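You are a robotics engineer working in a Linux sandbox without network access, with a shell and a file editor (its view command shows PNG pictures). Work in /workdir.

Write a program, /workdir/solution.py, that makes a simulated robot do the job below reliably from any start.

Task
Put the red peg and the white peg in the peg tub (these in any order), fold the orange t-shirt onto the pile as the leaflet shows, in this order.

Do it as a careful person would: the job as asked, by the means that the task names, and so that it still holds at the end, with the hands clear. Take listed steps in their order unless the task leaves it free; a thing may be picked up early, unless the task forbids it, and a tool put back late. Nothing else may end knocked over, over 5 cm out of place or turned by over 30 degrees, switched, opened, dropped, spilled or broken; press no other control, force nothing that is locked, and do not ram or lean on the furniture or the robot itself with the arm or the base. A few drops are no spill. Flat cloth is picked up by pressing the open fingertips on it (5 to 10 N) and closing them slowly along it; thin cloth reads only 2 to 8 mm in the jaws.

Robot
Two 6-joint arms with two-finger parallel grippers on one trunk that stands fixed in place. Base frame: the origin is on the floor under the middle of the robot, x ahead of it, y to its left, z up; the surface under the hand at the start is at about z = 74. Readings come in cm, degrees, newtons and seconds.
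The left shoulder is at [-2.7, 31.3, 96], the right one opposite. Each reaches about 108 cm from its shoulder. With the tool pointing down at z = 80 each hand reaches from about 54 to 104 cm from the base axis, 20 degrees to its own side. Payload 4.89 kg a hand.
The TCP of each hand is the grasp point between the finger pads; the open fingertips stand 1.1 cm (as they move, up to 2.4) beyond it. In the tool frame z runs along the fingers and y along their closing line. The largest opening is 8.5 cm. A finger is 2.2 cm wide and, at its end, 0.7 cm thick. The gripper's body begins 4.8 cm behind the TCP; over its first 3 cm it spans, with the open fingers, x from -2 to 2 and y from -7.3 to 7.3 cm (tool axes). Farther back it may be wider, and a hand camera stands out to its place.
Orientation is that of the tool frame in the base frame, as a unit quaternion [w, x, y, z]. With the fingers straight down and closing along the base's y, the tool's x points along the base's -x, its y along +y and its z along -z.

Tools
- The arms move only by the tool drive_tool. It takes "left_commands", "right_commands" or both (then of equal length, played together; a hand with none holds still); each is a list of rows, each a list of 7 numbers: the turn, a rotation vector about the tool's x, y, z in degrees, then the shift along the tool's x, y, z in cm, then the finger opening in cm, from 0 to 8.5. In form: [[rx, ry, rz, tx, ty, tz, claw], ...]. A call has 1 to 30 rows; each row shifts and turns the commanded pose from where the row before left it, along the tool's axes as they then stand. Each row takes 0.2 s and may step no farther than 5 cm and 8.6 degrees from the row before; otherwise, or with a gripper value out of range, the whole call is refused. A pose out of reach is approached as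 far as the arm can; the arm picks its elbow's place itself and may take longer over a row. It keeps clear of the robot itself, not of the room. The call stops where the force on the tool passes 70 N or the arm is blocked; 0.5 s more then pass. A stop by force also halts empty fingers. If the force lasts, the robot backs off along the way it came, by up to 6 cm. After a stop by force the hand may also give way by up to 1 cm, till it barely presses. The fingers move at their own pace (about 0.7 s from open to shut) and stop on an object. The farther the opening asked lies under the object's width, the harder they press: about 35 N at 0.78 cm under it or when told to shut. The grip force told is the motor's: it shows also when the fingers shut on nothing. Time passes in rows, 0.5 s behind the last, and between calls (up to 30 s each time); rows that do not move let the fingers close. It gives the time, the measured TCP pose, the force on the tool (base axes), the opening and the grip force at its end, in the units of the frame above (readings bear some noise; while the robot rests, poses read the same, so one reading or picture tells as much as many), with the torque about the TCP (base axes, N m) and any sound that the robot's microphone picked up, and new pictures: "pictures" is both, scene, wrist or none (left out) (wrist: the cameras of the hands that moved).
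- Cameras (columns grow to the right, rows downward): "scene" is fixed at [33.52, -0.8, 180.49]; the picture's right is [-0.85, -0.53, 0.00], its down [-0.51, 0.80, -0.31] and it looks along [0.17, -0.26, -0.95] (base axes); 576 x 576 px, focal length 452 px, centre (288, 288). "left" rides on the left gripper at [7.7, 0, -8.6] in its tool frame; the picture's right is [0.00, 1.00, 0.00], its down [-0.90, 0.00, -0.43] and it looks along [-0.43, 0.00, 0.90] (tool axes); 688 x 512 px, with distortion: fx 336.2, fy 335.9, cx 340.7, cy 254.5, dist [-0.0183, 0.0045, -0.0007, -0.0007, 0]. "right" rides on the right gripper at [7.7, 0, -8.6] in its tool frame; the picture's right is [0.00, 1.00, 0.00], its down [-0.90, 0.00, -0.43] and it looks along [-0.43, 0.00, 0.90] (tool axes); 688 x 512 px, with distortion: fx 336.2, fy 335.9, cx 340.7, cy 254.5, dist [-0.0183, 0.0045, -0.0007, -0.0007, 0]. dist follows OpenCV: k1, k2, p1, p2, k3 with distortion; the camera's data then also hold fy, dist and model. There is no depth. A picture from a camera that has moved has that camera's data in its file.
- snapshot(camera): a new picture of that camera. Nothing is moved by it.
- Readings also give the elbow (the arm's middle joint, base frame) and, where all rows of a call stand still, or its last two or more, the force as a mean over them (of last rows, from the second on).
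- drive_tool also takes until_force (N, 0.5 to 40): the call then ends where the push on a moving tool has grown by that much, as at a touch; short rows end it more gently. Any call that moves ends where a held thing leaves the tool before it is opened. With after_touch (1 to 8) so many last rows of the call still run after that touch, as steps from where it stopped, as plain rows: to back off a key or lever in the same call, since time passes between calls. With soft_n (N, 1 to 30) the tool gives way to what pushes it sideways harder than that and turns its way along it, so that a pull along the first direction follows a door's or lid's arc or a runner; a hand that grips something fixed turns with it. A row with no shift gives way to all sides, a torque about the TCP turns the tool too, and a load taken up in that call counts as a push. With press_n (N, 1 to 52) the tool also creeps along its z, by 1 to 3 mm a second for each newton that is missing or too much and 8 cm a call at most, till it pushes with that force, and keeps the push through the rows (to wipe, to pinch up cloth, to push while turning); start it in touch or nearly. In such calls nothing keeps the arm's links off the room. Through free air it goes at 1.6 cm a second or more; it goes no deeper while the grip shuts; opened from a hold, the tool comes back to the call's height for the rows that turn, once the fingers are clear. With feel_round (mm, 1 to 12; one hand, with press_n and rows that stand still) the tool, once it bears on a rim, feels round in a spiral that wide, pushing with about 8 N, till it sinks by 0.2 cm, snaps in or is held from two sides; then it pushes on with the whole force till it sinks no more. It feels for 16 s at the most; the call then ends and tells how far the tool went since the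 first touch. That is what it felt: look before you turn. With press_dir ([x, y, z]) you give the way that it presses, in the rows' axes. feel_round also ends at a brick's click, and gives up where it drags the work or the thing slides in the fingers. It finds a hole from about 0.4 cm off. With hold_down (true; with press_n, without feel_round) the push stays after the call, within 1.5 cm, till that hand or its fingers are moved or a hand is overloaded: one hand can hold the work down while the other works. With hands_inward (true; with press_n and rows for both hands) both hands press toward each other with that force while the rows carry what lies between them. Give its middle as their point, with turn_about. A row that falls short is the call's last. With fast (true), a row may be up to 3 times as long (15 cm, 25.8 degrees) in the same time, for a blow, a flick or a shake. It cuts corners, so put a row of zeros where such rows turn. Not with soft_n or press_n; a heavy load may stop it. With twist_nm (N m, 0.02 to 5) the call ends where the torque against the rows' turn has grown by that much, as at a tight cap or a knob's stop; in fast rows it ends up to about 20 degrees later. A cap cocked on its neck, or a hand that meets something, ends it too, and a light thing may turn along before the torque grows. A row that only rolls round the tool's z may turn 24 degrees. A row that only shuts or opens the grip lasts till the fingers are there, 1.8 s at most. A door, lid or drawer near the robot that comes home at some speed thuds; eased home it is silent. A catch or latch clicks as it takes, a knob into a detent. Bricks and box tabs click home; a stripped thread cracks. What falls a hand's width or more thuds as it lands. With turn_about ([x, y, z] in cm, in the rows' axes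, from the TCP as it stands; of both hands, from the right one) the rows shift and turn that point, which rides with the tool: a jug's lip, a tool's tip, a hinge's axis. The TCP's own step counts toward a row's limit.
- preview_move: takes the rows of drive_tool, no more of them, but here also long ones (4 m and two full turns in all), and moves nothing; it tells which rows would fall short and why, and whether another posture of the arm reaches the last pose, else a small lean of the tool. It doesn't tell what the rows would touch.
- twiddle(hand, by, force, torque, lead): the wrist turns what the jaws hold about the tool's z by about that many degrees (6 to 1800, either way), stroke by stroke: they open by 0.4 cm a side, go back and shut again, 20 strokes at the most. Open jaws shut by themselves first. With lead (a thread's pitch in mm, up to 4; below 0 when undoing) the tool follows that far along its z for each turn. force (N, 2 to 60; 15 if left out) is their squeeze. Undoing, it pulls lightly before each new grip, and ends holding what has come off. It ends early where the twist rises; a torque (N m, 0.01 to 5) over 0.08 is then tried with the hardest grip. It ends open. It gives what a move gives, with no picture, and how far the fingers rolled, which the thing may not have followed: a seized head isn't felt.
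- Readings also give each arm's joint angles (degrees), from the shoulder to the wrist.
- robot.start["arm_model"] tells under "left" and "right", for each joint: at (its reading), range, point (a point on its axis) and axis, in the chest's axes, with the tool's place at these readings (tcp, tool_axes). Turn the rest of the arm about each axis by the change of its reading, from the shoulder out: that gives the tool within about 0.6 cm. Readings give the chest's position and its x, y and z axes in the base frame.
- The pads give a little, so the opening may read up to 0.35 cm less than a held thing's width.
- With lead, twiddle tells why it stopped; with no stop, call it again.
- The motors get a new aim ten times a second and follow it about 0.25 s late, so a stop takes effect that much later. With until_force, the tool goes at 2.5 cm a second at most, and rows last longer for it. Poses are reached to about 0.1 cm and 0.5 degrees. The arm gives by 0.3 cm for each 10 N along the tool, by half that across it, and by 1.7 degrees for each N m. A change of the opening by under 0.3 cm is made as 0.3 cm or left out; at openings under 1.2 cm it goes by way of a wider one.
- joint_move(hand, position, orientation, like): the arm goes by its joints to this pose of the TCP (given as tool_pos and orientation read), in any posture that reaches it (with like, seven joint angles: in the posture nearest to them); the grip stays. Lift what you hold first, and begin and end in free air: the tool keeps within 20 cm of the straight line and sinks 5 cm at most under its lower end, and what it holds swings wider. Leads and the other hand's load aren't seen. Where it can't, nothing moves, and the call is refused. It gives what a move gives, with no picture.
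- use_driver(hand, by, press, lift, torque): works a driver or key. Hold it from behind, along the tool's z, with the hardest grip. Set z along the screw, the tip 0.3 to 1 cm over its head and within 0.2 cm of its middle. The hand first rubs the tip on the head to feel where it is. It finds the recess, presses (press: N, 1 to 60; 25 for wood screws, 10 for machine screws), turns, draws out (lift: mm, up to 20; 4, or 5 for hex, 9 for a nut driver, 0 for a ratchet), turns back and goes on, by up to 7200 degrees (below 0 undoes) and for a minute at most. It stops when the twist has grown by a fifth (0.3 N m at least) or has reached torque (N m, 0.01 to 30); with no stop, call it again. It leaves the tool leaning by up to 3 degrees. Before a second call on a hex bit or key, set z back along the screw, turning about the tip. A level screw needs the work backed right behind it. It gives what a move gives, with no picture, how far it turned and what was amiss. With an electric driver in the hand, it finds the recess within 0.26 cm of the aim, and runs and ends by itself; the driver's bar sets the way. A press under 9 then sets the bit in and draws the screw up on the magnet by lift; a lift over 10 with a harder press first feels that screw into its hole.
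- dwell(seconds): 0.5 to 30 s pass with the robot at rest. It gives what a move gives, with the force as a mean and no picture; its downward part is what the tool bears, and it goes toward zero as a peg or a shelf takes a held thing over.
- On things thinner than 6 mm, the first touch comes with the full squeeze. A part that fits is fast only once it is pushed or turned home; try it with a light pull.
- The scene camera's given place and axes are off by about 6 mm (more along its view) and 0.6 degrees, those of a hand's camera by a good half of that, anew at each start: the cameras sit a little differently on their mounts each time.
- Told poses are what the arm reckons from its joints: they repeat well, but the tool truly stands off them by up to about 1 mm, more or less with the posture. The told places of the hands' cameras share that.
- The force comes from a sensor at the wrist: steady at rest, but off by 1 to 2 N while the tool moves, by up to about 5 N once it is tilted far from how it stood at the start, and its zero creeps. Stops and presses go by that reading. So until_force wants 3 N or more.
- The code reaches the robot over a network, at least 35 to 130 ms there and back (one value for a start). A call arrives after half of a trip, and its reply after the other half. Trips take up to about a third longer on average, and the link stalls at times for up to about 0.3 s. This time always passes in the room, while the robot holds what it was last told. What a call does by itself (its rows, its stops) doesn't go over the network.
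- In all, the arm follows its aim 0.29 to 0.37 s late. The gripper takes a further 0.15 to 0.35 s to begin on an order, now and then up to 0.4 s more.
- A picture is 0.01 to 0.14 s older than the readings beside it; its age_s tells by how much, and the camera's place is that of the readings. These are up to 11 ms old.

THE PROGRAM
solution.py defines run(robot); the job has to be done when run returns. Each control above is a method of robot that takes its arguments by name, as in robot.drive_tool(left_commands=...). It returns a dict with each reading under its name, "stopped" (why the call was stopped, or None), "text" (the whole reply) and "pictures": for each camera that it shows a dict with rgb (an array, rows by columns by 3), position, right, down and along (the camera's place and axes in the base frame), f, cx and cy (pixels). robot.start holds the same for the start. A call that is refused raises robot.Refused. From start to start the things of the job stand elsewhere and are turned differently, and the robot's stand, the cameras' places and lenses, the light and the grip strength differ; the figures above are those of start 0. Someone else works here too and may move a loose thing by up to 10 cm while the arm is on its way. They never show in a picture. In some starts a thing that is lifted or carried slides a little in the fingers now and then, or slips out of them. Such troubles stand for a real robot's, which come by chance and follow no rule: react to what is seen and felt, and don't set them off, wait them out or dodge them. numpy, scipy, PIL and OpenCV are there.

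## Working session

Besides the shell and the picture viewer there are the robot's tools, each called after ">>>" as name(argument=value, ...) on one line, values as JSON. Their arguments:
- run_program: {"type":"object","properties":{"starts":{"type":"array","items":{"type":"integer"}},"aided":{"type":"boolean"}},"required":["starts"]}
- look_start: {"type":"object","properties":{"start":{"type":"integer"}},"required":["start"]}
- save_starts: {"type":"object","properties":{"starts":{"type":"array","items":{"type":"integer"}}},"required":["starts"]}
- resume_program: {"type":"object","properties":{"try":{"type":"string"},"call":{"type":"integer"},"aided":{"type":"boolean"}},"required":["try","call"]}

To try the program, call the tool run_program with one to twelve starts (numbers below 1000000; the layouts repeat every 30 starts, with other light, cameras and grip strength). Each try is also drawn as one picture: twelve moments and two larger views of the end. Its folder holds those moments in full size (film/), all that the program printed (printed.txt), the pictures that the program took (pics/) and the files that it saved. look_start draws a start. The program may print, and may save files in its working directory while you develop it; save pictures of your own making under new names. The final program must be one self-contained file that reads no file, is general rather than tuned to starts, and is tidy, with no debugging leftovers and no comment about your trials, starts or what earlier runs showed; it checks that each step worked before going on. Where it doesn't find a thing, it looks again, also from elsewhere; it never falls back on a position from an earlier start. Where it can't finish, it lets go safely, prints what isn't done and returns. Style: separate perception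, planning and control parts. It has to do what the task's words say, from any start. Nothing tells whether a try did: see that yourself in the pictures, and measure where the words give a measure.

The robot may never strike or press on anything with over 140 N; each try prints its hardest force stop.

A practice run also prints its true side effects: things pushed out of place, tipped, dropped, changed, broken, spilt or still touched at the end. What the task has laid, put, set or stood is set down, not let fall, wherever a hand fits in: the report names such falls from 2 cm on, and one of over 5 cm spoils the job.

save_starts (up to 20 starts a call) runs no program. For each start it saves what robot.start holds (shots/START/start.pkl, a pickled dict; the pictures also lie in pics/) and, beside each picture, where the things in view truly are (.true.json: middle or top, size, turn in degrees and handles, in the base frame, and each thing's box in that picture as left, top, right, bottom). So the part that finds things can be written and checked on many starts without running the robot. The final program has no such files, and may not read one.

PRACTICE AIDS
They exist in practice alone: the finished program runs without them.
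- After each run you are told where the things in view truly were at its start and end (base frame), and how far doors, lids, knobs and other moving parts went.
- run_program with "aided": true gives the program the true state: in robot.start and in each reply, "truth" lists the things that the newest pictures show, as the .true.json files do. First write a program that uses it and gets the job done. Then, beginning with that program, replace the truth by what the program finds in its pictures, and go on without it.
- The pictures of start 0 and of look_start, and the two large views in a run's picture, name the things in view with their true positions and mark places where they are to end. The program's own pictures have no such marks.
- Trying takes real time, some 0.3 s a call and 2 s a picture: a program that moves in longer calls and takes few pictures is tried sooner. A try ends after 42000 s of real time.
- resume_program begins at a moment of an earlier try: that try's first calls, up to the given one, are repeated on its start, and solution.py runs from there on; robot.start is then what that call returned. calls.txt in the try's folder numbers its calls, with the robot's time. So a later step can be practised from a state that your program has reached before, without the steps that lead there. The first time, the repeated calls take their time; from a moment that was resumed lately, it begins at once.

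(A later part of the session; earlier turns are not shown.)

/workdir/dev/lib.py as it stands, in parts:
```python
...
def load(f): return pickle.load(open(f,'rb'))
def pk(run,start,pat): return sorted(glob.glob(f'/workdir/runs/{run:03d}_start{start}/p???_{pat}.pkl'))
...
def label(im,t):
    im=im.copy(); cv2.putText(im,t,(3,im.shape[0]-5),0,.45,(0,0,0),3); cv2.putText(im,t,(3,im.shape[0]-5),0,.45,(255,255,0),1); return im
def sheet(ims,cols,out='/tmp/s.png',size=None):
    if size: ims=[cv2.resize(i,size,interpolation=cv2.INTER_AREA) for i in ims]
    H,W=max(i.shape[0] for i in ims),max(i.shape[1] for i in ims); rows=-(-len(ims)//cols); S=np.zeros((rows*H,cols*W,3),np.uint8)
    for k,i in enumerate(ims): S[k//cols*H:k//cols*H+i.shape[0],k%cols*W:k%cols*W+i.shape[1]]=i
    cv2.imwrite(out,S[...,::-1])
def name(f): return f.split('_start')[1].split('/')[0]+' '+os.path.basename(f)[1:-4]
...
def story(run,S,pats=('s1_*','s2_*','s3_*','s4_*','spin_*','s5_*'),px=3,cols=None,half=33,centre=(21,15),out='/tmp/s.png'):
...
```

```bash
cd /workdir; cat dev/instr.py; cat dev/var.py; cat dev/mk.sh dev/mockall.sh; cat dev/mock2.py; cat dev/lib.py dev/ed.py
```

```text
# ---- dev only
import time, pickle, traceback
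LOG=open('log.txt','w'); T0=time.time()
def print(*a):
    LOG.write(' '.join(str(x) for x in a)+'\n'); LOG.flush()
def r1(x): return np.round(np.array(x,float),1).tolist()
_drive=Hands.drive
def drive(s,rows,**how):
    st=_drive(s,rows,**how); S=s.spots(rows)
    print(f"  t={s.reading['time']:.1f} real={time.time()-T0:.0f} n={len(next(iter(rows.values())))} {how or ''} {'STOP '+str(st) if st else ''}",*[f"{h[0]}:{r1(S[h])} w={s.width(h)} F={s.reading[h+'_wrist_force']}" for h in rows])
    if 'short' in s.reading.get('text',''): print('   TEXT',s.reading['text'][:400])
    return st
Hands.drive=drive
NPIC=[0]; TRUTH={}; TAG=['survey']; V={}
SHORT={'stowing the pegs':'peg','spreading the sleeves':'s1','laying the shirt flat':'s2','folding a side in':'s3','folding the hem up':'s4','stacking the shirt':'s5'}
def picture(s,camera,name=''):
    r=s.robot.snapshot(camera=camera); p=dict(r['pictures'][camera])
    p.update({axis:s.frame.direction(p[axis]) for axis in ('right','down','along')},position=s.frame.place(p['position']),on_hand=camera in HANDS)
    tr={}
    for o in r.get('truth') or []:
        d={k:(s.frame.place(v) if k in('centre','neck','top') else [s.frame.place(c) for c in v] if k.endswith('corners') else v-s.frame.angle if k=='yaw' else v) for k,v in o.items()}
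        n=o['name']
        if 'centre' not in o: n+=' top'
        elif n.startswith('folded'): n='pile' if o['centre'][2]>76 else 'pile0'
        tr[n]=d
    TRUTH.update(tr); NPIC[0]+=1; name=SHORT.get(TAG[0],TAG[0])+name; print('   picture',NPIC[0],name,camera)
    if 'orange t-shirt' in tr and name[0]=='s' and name!='survey': print('   truth',name,{k:(r1(v) if k!='lies_open' else v) for k,v in tr['orange t-shirt'].items() if k not in('name','box')})
    if not MOCK: pickle.dump(dict(p,truth=tr,frame=(s.frame.origin,s.frame.angle),time=r.get('time'),spots=s.spots()),open(f'p{NPIC[0]:03d}_{name}_{camera}.pkl','wb'))
    return p
Hands.picture=picture; MOCK=[]
def hook(cls,name):
    def deco(f):
        old=getattr(cls,name); setattr(cls,name,lambda s,*a,**k:f(old,s,*a,**k))
    return deco
@hook(Hands,'can_follow')
def _(old,s,legs):
    pm=s.robot.preview_move; said=[]
    class R:
        Refused=s.robot.Refused
        def preview_move(_,**k):
            try: r=pm(**k)
            except R.Refused as e: print('   PREVIEW refused',e); raise
            if 'every row is in reach' not in r['text']: print('   PREVIEW',r['text'][:700])
            return r
    robot,s.robot=s.robot,R()
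    try: return old(s,legs)
    finally: s.robot=robot
@hook(Router,'best_plan')
def _(old,s,start,moves):
    t=time.time(); p=old(s,start,moves)
    print('   plan',SHORT.get(TAG[0],TAG[0]),s.gap,*(('cost',round(p.cost,1),'pen',round(p.move.penalty,1),{h[0]:r1([*k.point,k.closing]) for h,k in p.move.holds.items()}) if p else ('NONE',)),f'{time.time()-t:.1f}s'); LAST[0]=p or LAST[0]; return p
LAST=[None]
@hook(Job,'approach')
def _(old,s,moves):
    p=old(s,moves); LAST[0]=p
    if MOCK: MOCK[0].planned(p,s)
    return p
@hook(Hands,'pinch')
def _(old,s,hands):
    if V.get('pics',1) and not MOCK:
        for h in hands: s.picture(h,'x0')
    ok=old(s,hands)
    if V.get('pics',1) and not MOCK:
        for h in hands: s.picture(h,'x1')
    return ok
@hook(Hands,'let_go')
def _(old,s,hands,opening,rise):
    if V.get('pics',1) and not MOCK and TAG[0][:4]!='stow':
        for h in hands: s.picture(h,'x2')
    old(s,hands,opening,rise)
    if MOCK: MOCK[0].done(LAST[0],s)
@hook(Hands,'follow')
def _(old,s,tracks,*a,**k):
    if not MOCK and LAST[0] and TAG[0][:4] in ('stac','fold') and tracks is LAST[0].legs.get('lay') and (TAG[0][:4]=='stac' and V.get('film',1) or TAG[0]=='folding the hem up' and V.get('film4',1)):
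        n=len(next(iter(tracks.values()))); cuts=[0,*([3,n-3,n-1] if TAG[0][:4]=='stac' else [n-4]),n]
        for i,j in zip(cuts,cuts[1:]):
            if j>i: r=old(s,{h:t[i:j] for h,t in tracks.items()},*a,**k)
            if j<n:
                for c in ('scene',*list(tracks)[:1]): s.picture(c,'hang')
        return r
    r=old(s,tracks,*a,**k)
    if not MOCK and LAST[0] and tracks is LAST[0].legs.get('swing'): s.picture('scene','swing'); s.picture('left','swing')
    return r
@hook(Job,'measure')
def _(old,s,*a,**k):
    o=old(s,*a,**k); r,l=extents(o.points,0,np.arange(2,o.length-1,4.))
    print('MEAS',SHORT.get(TAG[0],TAG[0]),r1(o.frame.origin),round(o.frame.angle,1),'len',r1(o.length),'\n     left',r1(l),'\n     right',r1(r)); return o
@hook(Job,'see_pile')
def _(old,s):
    p=old(s); print('PILE',r1(p.frame.origin),r1(p.frame.angle),r1(2*p.half),'true',*([r1(TRUTH['pile']['centre']),r1(wrap(TRUTH['pile']['yaw']+90,180))] if 'pile' in TRUTH else [])); return p
@hook(Job,'see_peg')
def _(old,s,c):
    p,f=old(s,c); T=TRUTH.get(c+' peg'); print('PEG',c,r1(p.origin),r1(p.angle),f,'true',*([r1(T['centre']),r1(T['yaw'])] if T else [])); return p,f
@hook(Job,'survey')
def _(old,s):
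    old(s); k=min(LAY,key=lambda k:np.linalg.norm(s.hands.frame.outer(s.place.frame.origin)-LAY[k][3])+np.linalg.norm(s.hands.frame.outer(s.pile_place)-LAY[k][4]))
    V.update(VAR.get(k,{})); print('LAYOUT',k,V,'frame',r1(s.hands.frame.angle),'arms',[r1(a.base[:2]) for a in s.arms.values()])
_run=run
def run(robot):
    try: _run(robot)
    except Exception: print(traceback.format_exc())
    print('END')
VAR={0:dict(),
     4:dict(two=1,out=5,scoop=0,upscoop=0,sidewipe=1,jerk=1),
     6:dict(shares=(0,),tilt=22,up='d',upscoop=0,far=24),
     17:dict(apex=12.5,tilt=8,scoop=0,sidewipe=1),
     20:dict(carry=1,shares=(0,),tilt=22,scoop=0),
     14:dict(two=1,out=5,carry=1,shares=(0,),up='d',sidewipe=1,jerk=1),
     10:dict(inset=4.2,open=5.6,deep=3.0),
     12:dict(two=1,out=5,apex=12.5,sidewipe=1,jerk=1),
     2:dict(out=40),
     25:dict(apex=17,tilt=22,sidewipe=1,far=24,upscoop=0),
     1:dict(scoop=0,out=15,jerk=1,up='d'),
     29:dict(tilt=8,apex=13,sidewipe=1)}
cd /workdir
python3 -c "
import pickle
L=pickle.load(open('dev/layouts.pkl','rb'))
print('LAY=',{k:(float(v['th']),round(float(v['a0']),1),round(float(v['b0']),1),v['T']['orange t-shirt']['centre'][:2],v['T']['pile']['centre'][:2],v['T']['pile']['yaw']) for k,v in L.items()})" > /tmp/lay.py
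cat src/[1-5]*.py dev/instr.py /tmp/lay.py dev/var.py "$@" > ${OUT:-solution.py}
cd /workdir; OUT=/tmp/mocksol.py bash dev/mk.sh
printf '%s\n' "$@" | OMP_NUM_THREADS=1 xargs -P2 -n1 python3 -W ignore dev/mock2.py 2>&1 | cut -c1-260
"kinematic mock with drawn pictures"
import sys,pickle,json,numpy as np,os,cv2,time
sys.path.insert(0,'/workdir/dev')
from scipy.spatial.transform import Rotation as Rot
from ortho import project
import arm
LL=pickle.load(open('/workdir/dev/layouts.pkl','rb'))
HALF=[(0,15.75),(24.7,15.75),(24.3,19.7),(32.3,23.3),(38.2,13),(42,4.3),(40.7,0)]
STRIP=[(0,9.4),(39.5,9.4),(42,4.3),(40.7,0)]
def sym(h,g=None): return np.array(h+[(a,-b) for a,b in (g or h)[::-1]],float)
class Mock:
    class Refused(Exception): pass
    def __init__(s,i,M):
        s.start=pickle.load(open(f'/workdir/shots/{i}/start.pkl','rb')); s.l=l=LL[i%30]; T=l['T']; s.M=M; s.i=i; s.st=dict(s.start); Frame=M['Frame']
        s.F=Frame(l['u']*l['a0']+l['v']*l['b0'],l['th']); fr=lambda o,d=0:Frame(np.array(o['centre'][:2]),o['yaw']+d)
        s.pile=fr(T['pile'],90); s.tub=fr(T['peg tub']) if 'peg tub' in T else Frame(s.F.outer([42,-4]),l['th']-95)
        s.pegs={c:[fr(T[c+' peg']) if c+' peg' in T else Frame(s.pile.outer([d,0]),s.pile.angle+80),5.5] for c,d in (('red',-3),('white',4))}
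        A,B=[np.array(c[:2]) for c in T['orange t-shirt']['own_corners'][2:]]; d=(A-B)/20.5; n=np.array([-d[1],d[0]])
        s.shirt=np.array([A+2*d+n,A+2*d-n,(A+B)/2-9*n,B-2*d-n,B-2*d+n,(A+B)/2+9*n]); s.z=.8; s.sides=[HALF,HALF]
    def preview_move(s,**k): return dict(text='every row is in reach')
    def planned(s,p,job): s.job=job
    def done(s,p,H):
        M=s.M; tag=M['SHORT'].get(M['TAG'][0],M['TAG'][0]); R=p.move.result.frame; R=M['Frame'](R.outer([-{'s1':10*('spread' in p.legs),'s2':20,'s3':21,'s4':11.2,'s5':11.2}.get(tag,0),0]),R.angle); out=lambda q:H.frame.outer(R.outer(q)); s.z=.5
        if tag=='peg':
            h,=p.move.holds; c=min(s.pegs,key=lambda c:np.linalg.norm(s.pegs[c][0].origin-H.frame.outer(p.move.holds[h].point)))
            s.pegs[c]=[M['Frame'](out([0,0]),s.tub.angle),1.7]; s.z=.8
        elif tag=='s1':
            if 'spread' in p.legs: s.shirt=out(sym([(1.5,15.5),(0,14.5),(1,0)][::-1]+[(11,16),(16,22),(18,20),(17,0)]))
            else: s.shirt=s.shirt-s.shirt.mean(0)+out([0,0])
        elif tag=='s2': s.shirt=out(sym(HALF))
        elif tag=='s3':
            P=[R.local(k.point) for k in p.move.holds.values()]; side=int(s.sides[1] is not HALF and not getattr(s,'part',0)==-1)
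            k=0 if side else 1
            if len(P)==1 and P[0][0]<8: s.sides[k]=[(0,9.4),(10,9.4),(22,15),(24.3,17.7),(32.3,21.3),(38.2,13),(42,4.3),(40.7,0)]; s.part=-1 if k else 1
            else: s.sides[k]=STRIP; s.part=0
            s.shirt=out(sym(*s.sides))
        elif tag=='s4': s.shirt=out(sym([(0,9.6),(20,9.6),(22.5,4.3),(21.2,0)])); s.z=1.3
        elif tag in('spin','s5'): s.shirt=out(sym([(0,9.6),(20,9.6),(22.5,4.3),(21.2,0)])); s.z=1.4 if tag=='spin' else 5.7
    def drive_tool(s,**k):
        s.st=dict(s.st); n=0; M=s.M; tr={}
        for h in ('left','right'):
            q=s.st[h+'_orientation']; p=np.array(s.st[h+'_tool_pos']);R=Rot.from_quat([*q[1:],q[0]]).as_matrix(); m=3 if k.get('fast') else 1
            rows=k.get(h+'_commands') or [[0]*6+[s.st[h+'_width']]]*len(k.get('left_commands') or k['right_commands']); n=len(rows); assert 1<=n<=30; tr[h]=[]
            for r in rows:
                assert np.linalg.norm(r[:3])<=8.6*m and np.linalg.norm(r[3:6])<=5*m and 0<=r[6]<=8.5,r
                p=p+R@r[3:6];R=R@Rot.from_rotvec(r[:3],degrees=True).as_matrix(); tr[h].append((p,R))
            q=Rot.from_matrix(R).as_quat(); s.st[h+'_tool_pos']=p.round(2).tolist(); s.st[h+'_orientation']=[q[3],*q[:3]]; s.st[h+'_width']=1.8 if r[6]==.8 else max(.4,r[6])
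        for a,b in zip(tr['left'],tr['right']):
            A,B=arm.chain('left',*a),arm.chain('right',*b); g=arm.gap(A,B) if np.linalg.norm(a[0]-b[0])<45 else (99,)
            if g[0]<.8 or max(A['D'],B['D'])>81.2 or min(A['D'],B['D'])<19 or max(abs(A['roll']),abs(B['roll']))>172: print('  layout',s.i,M['TAG'][0],'t',round(s.st['time'],1),'gap',np.round(g,1),[(round(c['D'],1),round(c['roll'])) for c in (A,B)]); break
        s.st['time']+=n*.2+.6; s.st['stopped']=None; s.st['text']=''
        return s.st
    def snapshot(s,camera):
        p=dict(s.start['pictures'][camera]); M=s.M
        if camera!='scene':
            q=s.st[camera+'_orientation']; R=Rot.from_quat([*q[1:],q[0]]).as_matrix()
            p.update(position=np.array(s.st[camera+'_tool_pos'])+R@[7.7,0,-8.6],right=R[:,1],down=R@[-.9026,0,-.4306],along=R@[-.4306,0,.9026])
        im=np.full_like(p['rgb'],(170,170,170)); q={k:v for k,v in p.items() if k!='dist'}
        def draw(poly,z,col):
            P=np.column_stack([poly,[74+z]*len(poly)]); P=np.concatenate([np.linspace(a,b,30) for a,b in zip(P,np.roll(P,-1,0))])
            P=P[(P-p['position'])@np.array(p['along'])>3]
            if len(P): cv2.fillPoly(im,[np.int32(project(q,P)*8)],col,cv2.LINE_AA,3)
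        box=lambda a,b:np.array([[a,b],[a,-b],[-a,-b],[-a,b]])
        draw(s.F.outer(box(42,65)+[42,20]),0,(160,190,160)); draw(s.pile.outer(box(10.65,8.9)),4.2,(50,90,170)); draw(s.tub.outer(box(7,5.5)),5,(220,190,40))
        draw(s.shirt,s.z,(220,120,50))
        for c,(f,z) in s.pegs.items(): draw(f.outer(M['PEG_OUTLINE']),z,(200,40,40) if c=='red' else (240,240,235))
        p['rgb']=im
        if os.environ.get('PICS'): cv2.imwrite(f"m{M['NPIC'][0]+1:03d}.png",im[...,::-1])
        return dict(s.st,pictures={camera:p})
for i in sys.argv[1:]:
    os.makedirs(f'/tmp/mock/{i}',exist_ok=True); os.chdir(f'/tmp/mock/{i}'); t=time.time()
    M={'__name__':'__main__'}; exec(compile(open('/tmp/mocksol.py').read(),'/tmp/mocksol.py','exec'),M); M['V'].update(eval(os.environ.get('V','{}')))
    m=Mock(int(i),M); M['MOCK'].append(m); M['run'](m); log=open('log.txt').read().splitlines()
    plans=' '.join(w[1]+':'+(w[4]+('/'+w[6] if float(w[6]) else '') if w[3]=='cost' else 'NONE')+(f'({w[-1]})' if float(w[-1][:-1])>8 else '') for w in (l.split() for l in log if l.startswith('   plan')))
    print(i,'t',round(m.st['time']),'cpu',round(time.time()-t),plans,*['\n     '+l for l in log if not l.startswith((' ','MEAS','PILE','PEG','LAYOUT','END'))],*(['\n'+l for l in log[-8:]] if any('Traceback' in l for l in log) else []),flush=True)
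import sys,pickle,glob,os,numpy as np,cv2
sys.path.insert(0,'/workdir/dev')
src=''.join(open(f).read() for f in sorted(glob.glob('/workdir/src/[1-3]*.py')))
exec(compile(src,'src','exec'))
def load(f): return pickle.load(open(f,'rb'))
def pk(run,start,pat): return sorted(glob.glob(f'/workdir/runs/{run:03d}_start{start}/p???_{pat}.pkl'))
def top(f,centre=None,half=30,h=.4,px=8,truth=True):
    "ortho picture, a up, b left"
    p=load(f); T=p.get('truth',{}).get('orange t-shirt')
    if centre is None: centre=(23,25)
    global PIXEL; old=PIXEL; PIXEL=1/px
    v=TopView(dict(p,on_hand=False),centre,half,h); PIXEL=old
    im=np.uint8(np.clip(v.rgb*v.seen[...,None],0,1)*255).copy()
    P=lambda q:(int((centre[1]+half-q[1])*px),int((centre[0]+half-q[0])*px))
    for k in range(-100,150,10):
        x,y=P((k,k)); cv2.line(im,(x,0),(x,5),(255,255,255)); cv2.line(im,(0,y),(5,y),(255,255,255))
        cv2.putText(im,str(k),(6,y+4),0,.3,(255,255,255)); cv2.putText(im,str(k),(x-6,14),0,.3,(255,255,255))
    if T and truth:
        for c,col in zip(T['own_corners']+[T['neck']],[(255,0,255),(0,0,255),(0,160,0),(0,255,255),(255,255,255)]): cv2.circle(im,P(c),2,col,-1)
    return im
def label(im,t):
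    im=im.copy(); cv2.putText(im,t,(3,im.shape[0]-5),0,.45,(0,0,0),3); cv2.putText(im,t,(3,im.shape[0]-5),0,.45,(255,255,0),1); return im
def sheet(ims,cols,out='/tmp/s.png',size=None):
    if size: ims=[cv2.resize(i,size,interpolation=cv2.INTER_AREA) for i in ims]
    H,W=max(i.shape[0] for i in ims),max(i.shape[1] for i in ims); rows=-(-len(ims)//cols); S=np.zeros((rows*H,cols*W,3),np.uint8)
    for k,i in enumerate(ims): S[k//cols*H:k//cols*H+i.shape[0],k%cols*W:k%cols*W+i.shape[1]]=i
    cv2.imwrite(out,S[...,::-1])
def name(f): return f.split('_start')[1].split('/')[0]+' '+os.path.basename(f)[1:-4]
def starts(run): return sorted(int(d.split('start')[1]) for d in glob.glob(f'/workdir/runs/{run:03d}_start*'))
def stage(run,pat,cols=4,S=None,**k): sheet([label(top(f,**k),name(f)) for s in S or starts(run) for f in pk(run,s,pat)],cols)
def raw(files,cols=4,size=(430,320),crop=None):
    ims=[]
    for f in files:
        im=load(f)['rgb']
        if crop: im=im[crop[1]:crop[3],crop[0]:crop[2]]
        ims.append(label(cv2.resize(im,size,interpolation=cv2.INTER_AREA),name(f)))
    sheet(ims,cols)
def story(run,S,pats=('s1_*','s2_*','s3_*','s4_*','spin_*','s5_*'),px=3,cols=None,half=33,centre=(21,15),out='/tmp/s.png'):
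    "one row per start: every overview picture in which the shirt has changed"
    rows=[]
    for s in S:
        fs=sorted(f for p in pats for f in pk(run,s,p)); row=[]; last=None
        for f in fs:
            p=load(f); T=p['truth'].get('orange t-shirt')
            if T is None: continue
            key=np.round(np.array(T['own_corners']),0)
            if last is not None and np.abs(key-last).max()<1.5: row.pop()
            last=key; row.append(label(top(f,centre=centre,half=half,px=px,h=.5 if T['centre'][2]<3 else 5),name(f).replace('_left','').replace('_right','')))
        rows.append(row)
    n=cols or max(map(len,rows)); ims=[]
    for r in rows: ims+=r+[np.zeros_like(rows[0][0])]*(-len(r)%n)
    sheet(ims,n,out)
def sub(f,a,b,n=1):
    s=open(f).read(); assert s.count(a)>=1,(f,a); open(f,'w').write(s.replace(a,b) if n==0 else s.replace(a,b,n))
def between(f,a,b,new):
    s=open(f).read(); i=s.index(a); j=s.index(b,i) if b else len(s); open(f,'w').write(s[:i]+new+s[j:])
G,P,R,M,C,J=['/workdir/src/'+x for x in ('10_geometry.py','20_perception.py','30_routes.py','35_moves.py','40_control.py','50_job.py')]
I='/workdir/dev/instr.py'
```

```bash
cd /workdir; cat > /tmp/a.py <<'E'
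from lib import *
story(12,[124,132,121,122,145,149],px=3,cols=8,out='/tmp/s.png')
E
dev/py /tmp/a.py; ls runs/012_start124 | head -100; cat dev/py
```

```text
calls.txt
film
film.png
log.txt
p001_survey_scene.pkl
p002_survey_right.pkl
p003_survey_right.pkl
p004_peg_right.pkl
p005_peg_right.pkl
p006_peg_right.pkl
p007_peg_right.pkl
p008_peg_right.pkl
p009_peg_right.pkl
p010_peg_right.pkl
p011_peg_left.pkl
p012_peg_left.pkl
p013_peg_right.pkl
p014_peg_right.pkl
p015_s1_left.pkl
p016_s1_right.pkl
p017_s1x0_left.pkl
p018_s1x0_right.pkl
p019_s1x1_left.pkl
p020_s1x1_right.pkl
p021_s1x2_left.pkl
p022_s1x2_right.pkl
p023_s1_left.pkl
p024_s2_left.pkl
p025_s2x0_left.pkl
p026_s2x0_right.pkl
p027_s2x1_left.pkl
p028_s2x1_right.pkl
p029_s2swing_scene.pkl
p030_s2swing_left.pkl
p031_s2x2_left.pkl
p032_s2x2_right.pkl
p033_s2_left.pkl
p034_s3_left.pkl
p035_s3x0_left.pkl
p036_s3x0_right.pkl
p037_s3x1_left.pkl
p038_s3x1_right.pkl
p039_s3x2_left.pkl
p040_s3x2_right.pkl
p041_s3_left.pkl
p042_s3_left.pkl
p043_s3x0_left.pkl
p044_s3x0_right.pkl
p045_s3x1_left.pkl
p046_s3x1_right.pkl
p047_s3x2_left.pkl
p048_s3x2_right.pkl
p049_s3_left.pkl
p050_s4_left.pkl
p051_s4x0_left.pkl
p052_s4x0_right.pkl
p053_s4x1_left.pkl
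p054_s4x1_right.pkl
p055_s4hang_scene.pkl
p056_s4hang_left.pkl
p057_s4x2_left.pkl
p058_s4x2_right.pkl
p059_s4_left.pkl
p060_s4_right.pkl
p061_s5_left.pkl
p062_s5x0_left.pkl
p063_s5x0_right.pkl
p064_s5x1_left.pkl
p065_s5x1_right.pkl
p066_s5hang_scene.pkl
p067_s5hang_left.pkl
p068_s5hang_scene.pkl
p069_s5hang_left.pkl
p070_s5hang_scene.pkl
p071_s5hang_left.pkl
p072_s5x2_left.pkl
p073_s5x2_right.pkl
p074_s5_right.pkl
pics
printed.txt
solution.py
#!/bin/sh
PYTHONPATH=/workdir/dev:$PYTHONPATH OMP_NUM_THREADS=1 exec python3 -W ignore "$@"
```

View /tmp/s.png

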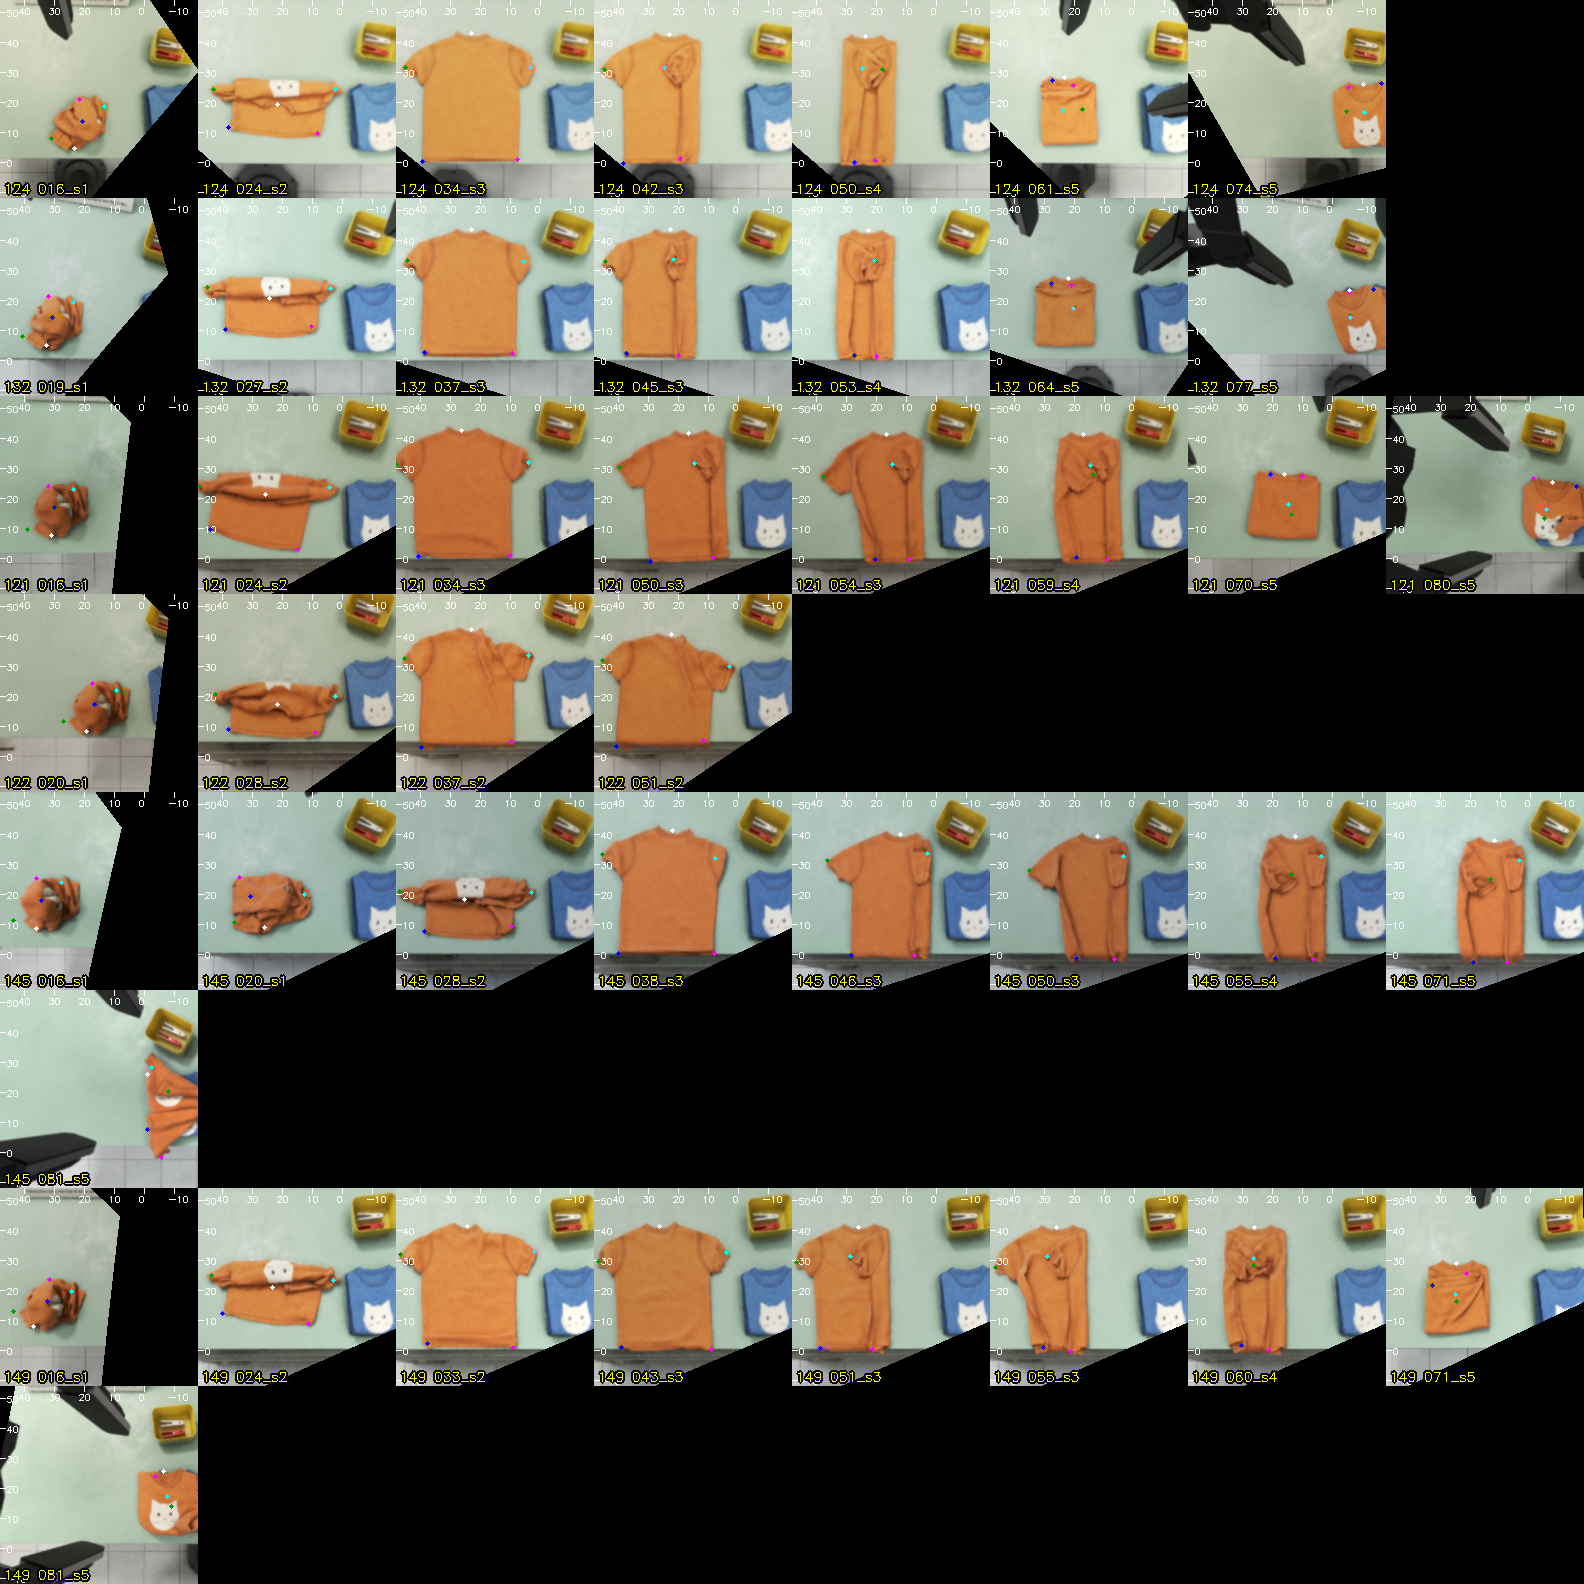

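```bash
cd /workdir; cat > /tmp/a.py <<'E'
from lib import *
ims=[]
for s in (124,132):
    fs=pk(12,s,'s5*')
    for f in fs:
        p=load(f); im=p['rgb']
        if 'scene' in f:
            # crop round the pile
            q=np.array([16,0,8.])-p['position']; d=q@p['along']; c=int(p['cx']+p['f']*(q@p['right'])/d); r=int(p['cy']+p['f']*(q@p['down'])/d)
            im=im[max(0,r-100):r+100,max(0,c-130):c+130]
        ims.append(label(cv2.resize(im,(400,300),interpolation=cv2.INTER_AREA),name(f)))
    ims+= [np.zeros((300,400,3),np.uint8)]*(-len(ims)%5)
sheet(ims,5)
E
dev/py /tmp/a.py; grep -n -A40 "picture 61" runs/012_start124/log.txt | cut -c1-260
```

```text
217:   picture 61 s5 left
218-   truth s5 {'centre': [16.5, 21.8, 1.3], 'corners': [[26.9, 13.5, 0.5], [27.2, 30.9, 0.6], [6.3, 30.4, 2.1], [7.2, 12.7, 1.4]], 'top_z': 78.7, 'own_corners': [[25.5, 20.0, 0.7], [27.1, 27.0, 1.7], [17.5, 17.1, 1.1], [17.2, 23.9, 1.1]], 'lies_open': 0.27, 
219-MEAS s5 [6.3, 21.7] 0.9 len 22.2 
220-     left [9.0, 9.1, 9.1, 8.8, 9.1] 
221-     right [-9.0, -9.1, -8.9, -9.0, -8.9]
222-   plan s5 2.5 cost 18.3 pen 0 {'l': [9.1, 29.8, 90.9], 'r': [22.4, 29.8, 90.9]} 15.4s
223-  t=280.6 real=5763 n=26   l:[9.2, 29.7, 7.3, 3.9, 13.1, -13.0] w=4.64 F=[0.1, 0.5, 0.8] r:[22.6, 29.8, 7.6, 0.5, -15.7, -14.0] w=4.64 F=[1.3, -0.4, -0.8]
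224-  t=281.9 real=5795 n=3   l:[9.2, 29.8, 1.4, 4.1, 13.1, -13.0] w=4.64 F=[-0.6, 0.2, 0.7] r:[22.3, 29.8, 1.2, 0.9, -15.8, -14.3] w=4.64 F=[1.2, -0.5, -0.5]
225-   picture 62 s5x0 left
226-   truth s5x0 {'centre': [16.5, 21.8, 1.3], 'corners': [[26.9, 13.5, 0.5], [27.2, 30.9, 0.6], [6.3, 30.4, 2.1], [7.2, 12.7, 1.4]], 'top_z': 78.2, 'own_corners': [[25.5, 20.0, 0.7], [27.0, 27.0, 1.7], [17.5, 17.2, 1.1], [17.2, 23.9, 1.1]], 'lies_open': 0.27
227-   picture 63 s5x0 right
228-   truth s5x0 {'centre': [16.5, 21.8, 1.3], 'corners': [[26.9, 13.5, 0.5], [27.2, 30.9, 0.6], [6.3, 30.4, 2.1], [7.2, 12.7, 1.4]], 'top_z': 78.2, 'own_corners': [[25.5, 20.0, 0.7], [27.0, 27.0, 1.7], [17.5, 17.2, 1.1], [17.2, 23.9, 1.1]], 'lies_open': 0.27
229-  t=284.9 real=6108 n=9 {'press_n': 7}  l:[9.2, 29.7, 0.6, 4.2, 13.4, -13.2] w=0.49 F=[0.1, 1.0, 7.4] r:[22.1, 29.6, 0.6, 0.9, -15.9, -14.3] w=0.72 F=[-1.4, -3.0, 11.9]
230-   picture 64 s5x1 left
231-   truth s5x1 {'centre': [16.5, 23.0, 1.2], 'corners': [[27.0, 14.8, 0.5], [28.8, 30.0, 0.4], [6.3, 30.6, 1.9], [7.1, 14.2, 2.1]], 'top_z': 77.8, 'own_corners': [[25.4, 21.3, 0.5], [26.6, 27.8, 1.2], [17.6, 18.3, 1.1], [17.2, 25.0, 1.1]], 'lies_open': 0.26
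232-   picture 65 s5x1 right
233-   truth s5x1 {'centre': [16.5, 23.0, 1.2], 'corners': [[27.0, 14.8, 0.5], [28.8, 30.0, 0.4], [6.3, 30.6, 1.9], [7.1, 14.2, 2.1]], 'top_z': 77.8, 'own_corners': [[25.4, 21.3, 0.5], [26.6, 27.8, 1.2], [17.6, 18.3, 1.1], [17.2, 25.0, 1.1]], 'lies_open': 0.26
234-  t=287.6 real=6423 n=8   l:[9.5, 12.8, 14.8, 0.9, 11.6, -4.2] w=0.43 F=[0.4, 0.7, 0.3] r:[22.7, 13.2, 14.5, 1.3, -16.1, -4.7] w=0.67 F=[0.7, -0.1, -0.7]
235-   picture 66 s5hang scene
236-   truth s5hang {'centre': [16.9, 13.7, 7.6], 'corners': [[27.5, 11.3, 13.0], [28.8, 17.7, 2.6], [7.0, 13.9, 14.9], [7.4, 10.9, 0.1]], 'top_z': 91.3, 'own_corners': [[26.2, 14.2, 3.4], [27.5, 12.3, 13.4], [18.1, 15.4, 2.5], [17.8, 13.9, 8.5]], 'lies_open':
237-   picture 67 s5hang left
238-   truth s5hang {'centre': [16.9, 13.7, 7.6], 'corners': [[27.5, 11.3, 13.0], [28.8, 17.6, 2.6], [7.0, 13.9, 14.9], [7.4, 10.9, 0.1]], 'top_z': 91.3, 'own_corners': [[26.2, 14.2, 3.4], [27.5, 12.3, 13.4], [18.1, 15.4, 2.5], [17.8, 13.8, 8.5]], 'lies_open':
239-  t=289.8 real=6624 n=3   l:[6.6, 6.0, 13.3, 2.3, 12.2, -1.4] w=0.43 F=[0.5, 1.0, -0.2] r:[19.7, 7.3, 13.0, 3.0, -15.9, -2.6] w=0.67 F=[0.8, 0.0, -0.3]
240-   picture 68 s5hang scene
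241-   truth s5hang {'centre': [13.9, 9.1, 6.7], 'corners': [[24.6, 5.8, 11.4], [25.7, 13.9, 2.9], [5.8, 11.2, 3.9], [3.7, 6.1, 13.9]], 'top_z': 89.8, 'own_corners': [[23.2, 10.9, 2.8], [24.6, 6.8, 11.8], [15.4, 12.2, 2.9], [14.9, 8.2, 7.1]], 'lies_open': 0.13
242-   picture 69 s5hang left
243-   truth s5hang {'centre': [13.9, 9.1, 6.7], 'corners': [[24.6, 5.8, 11.4], [25.7, 13.8, 2.9], [5.8, 11.2, 3.9], [3.7, 6.1, 13.9]], 'top_z': 89.8, 'own_corners': [[23.2, 10.9, 2.8], [24.6, 6.8, 11.8], [15.4, 12.1, 2.9], [14.9, 8.2, 7.1]], 'lies_open': 0.13
244-  t=291.8 real=6758 n=6   l:[7.6, -13.5, 10.7, 0.8, 11.7, 3.6] w=0.43 F=[0.2, 0.9, 0.0] r:[20.9, -12.6, 10.7, 3.1, -15.8, 2.3] w=0.67 F=[0.4, -0.2, -1.0]
245-   picture 70 s5hang scene
246-   truth s5hang {'centre': [14.8, -6.7, 6.9], 'corners': [[25.7, -13.2, 8.6], [23.2, 2.8, 1.7], [4.5, -1.3, 2.5], [4.6, -13.4, 11.3]], 'top_z': 87.5, 'own_corners': [[24.7, -2.4, 4.9], [25.8, -12.5, 9.4], [16.6, -1.5, 4.9], [16.2, -7.3, 7.2]], 'lies_open':
247-   picture 71 s5hang left
248-   truth s5hang {'centre': [14.8, -6.7, 6.9], 'corners': [[25.7, -13.2, 8.6], [23.2, 2.7, 1.5], [4.5, -1.3, 2.4], [4.6, -13.4, 11.3]], 'top_z': 87.5, 'own_corners': [[24.7, -2.4, 4.9], [25.8, -12.5, 9.4], [16.6, -1.4, 4.9], [16.2, -7.3, 7.2]], 'lies_open':
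249-  t=293.1 real=6865 n=2   l:[8.0, -17.9, 6.1, -0.5, 12.4, 4.9] w=0.43 F=[0.5, 0.4, 0.0] r:[21.1, -17.1, 6.1, 3.5, -16.5, 4.2] w=0.67 F=[0.4, 0.0, -0.6]
250-  t=295.7 real=6960 n=2   l:[8.0, -17.9, 6.1, -0.5, 12.4, 4.9] w=2.55 F=[0.0, -0.5, 0.1] r:[21.1, -17.1, 6.1, 3.5, -16.5, 4.2] w=2.49 F=[1.2, 0.1, -1.3]
251-  t=297.0 real=7003 n=3   l:[8.1, -22.1, 6.1, -0.5, 11.8, 4.4] w=2.55 F=[0.6, 0.5, 0.5] r:[21.3, -21.0, 6.1, 2.9, -16.3, 4.3] w=2.49 F=[1.3, -0.3, -1.1]
252-   picture 72 s5x2 left
253-   truth s5x2 {'centre': [15.0, -10.6, 5.4], 'corners': [[24.4, -20.7, 4.8], [23.4, 0.1, 4.6], [4.4, -3.5, 5.4], [5.7, -19.5, 7.1]], 'top_z': 81.7, 'own_corners': [[24.8, -5.4, 5.1], [26.0, -16.8, 5.2], [16.8, -4.7, 5.8], [16.4, -11.0, 6.0]], 'lies_open': 
254-   picture 73 s5x2 right
255-   truth s5x2 {'centre': [15.0, -10.6, 5.4], 'corners': [[24.4, -20.7, 4.8], [23.4, 0.1, 4.6], [4.4, -3.5, 5.4], [5.7, -19.5, 7.1]], 'top_z': 81.8, 'own_corners': [[24.8, -5.4, 5.1], [26.0, -16.8, 5.2], [16.8, -4.7, 5.8], [16.4, -11.0, 6.0]], 'lies_open': 
256-  t=298.6 real=7056 n=2   l:[8.1, -22.1, 6.1, -0.0, 11.8, 4.5] w=3.65 F=[0.3, 0.4, -0.3] r:[21.3, -21.0, 6.1, 2.9, -16.5, 3.8] w=3.57 F=[1.7, -0.3, -0.5]
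257-  t=299.7 real=7080 n=2   l:[8.1, -22.1, 13.1, -0.0, 11.8, 4.5] w=3.65 F=[0.0, 0.3, -0.3] r:[21.3, -21.1, 13.1, 2.9, -16.4, 3.7] w=3.57 F=[1.4, -0.7, -1.1]
```

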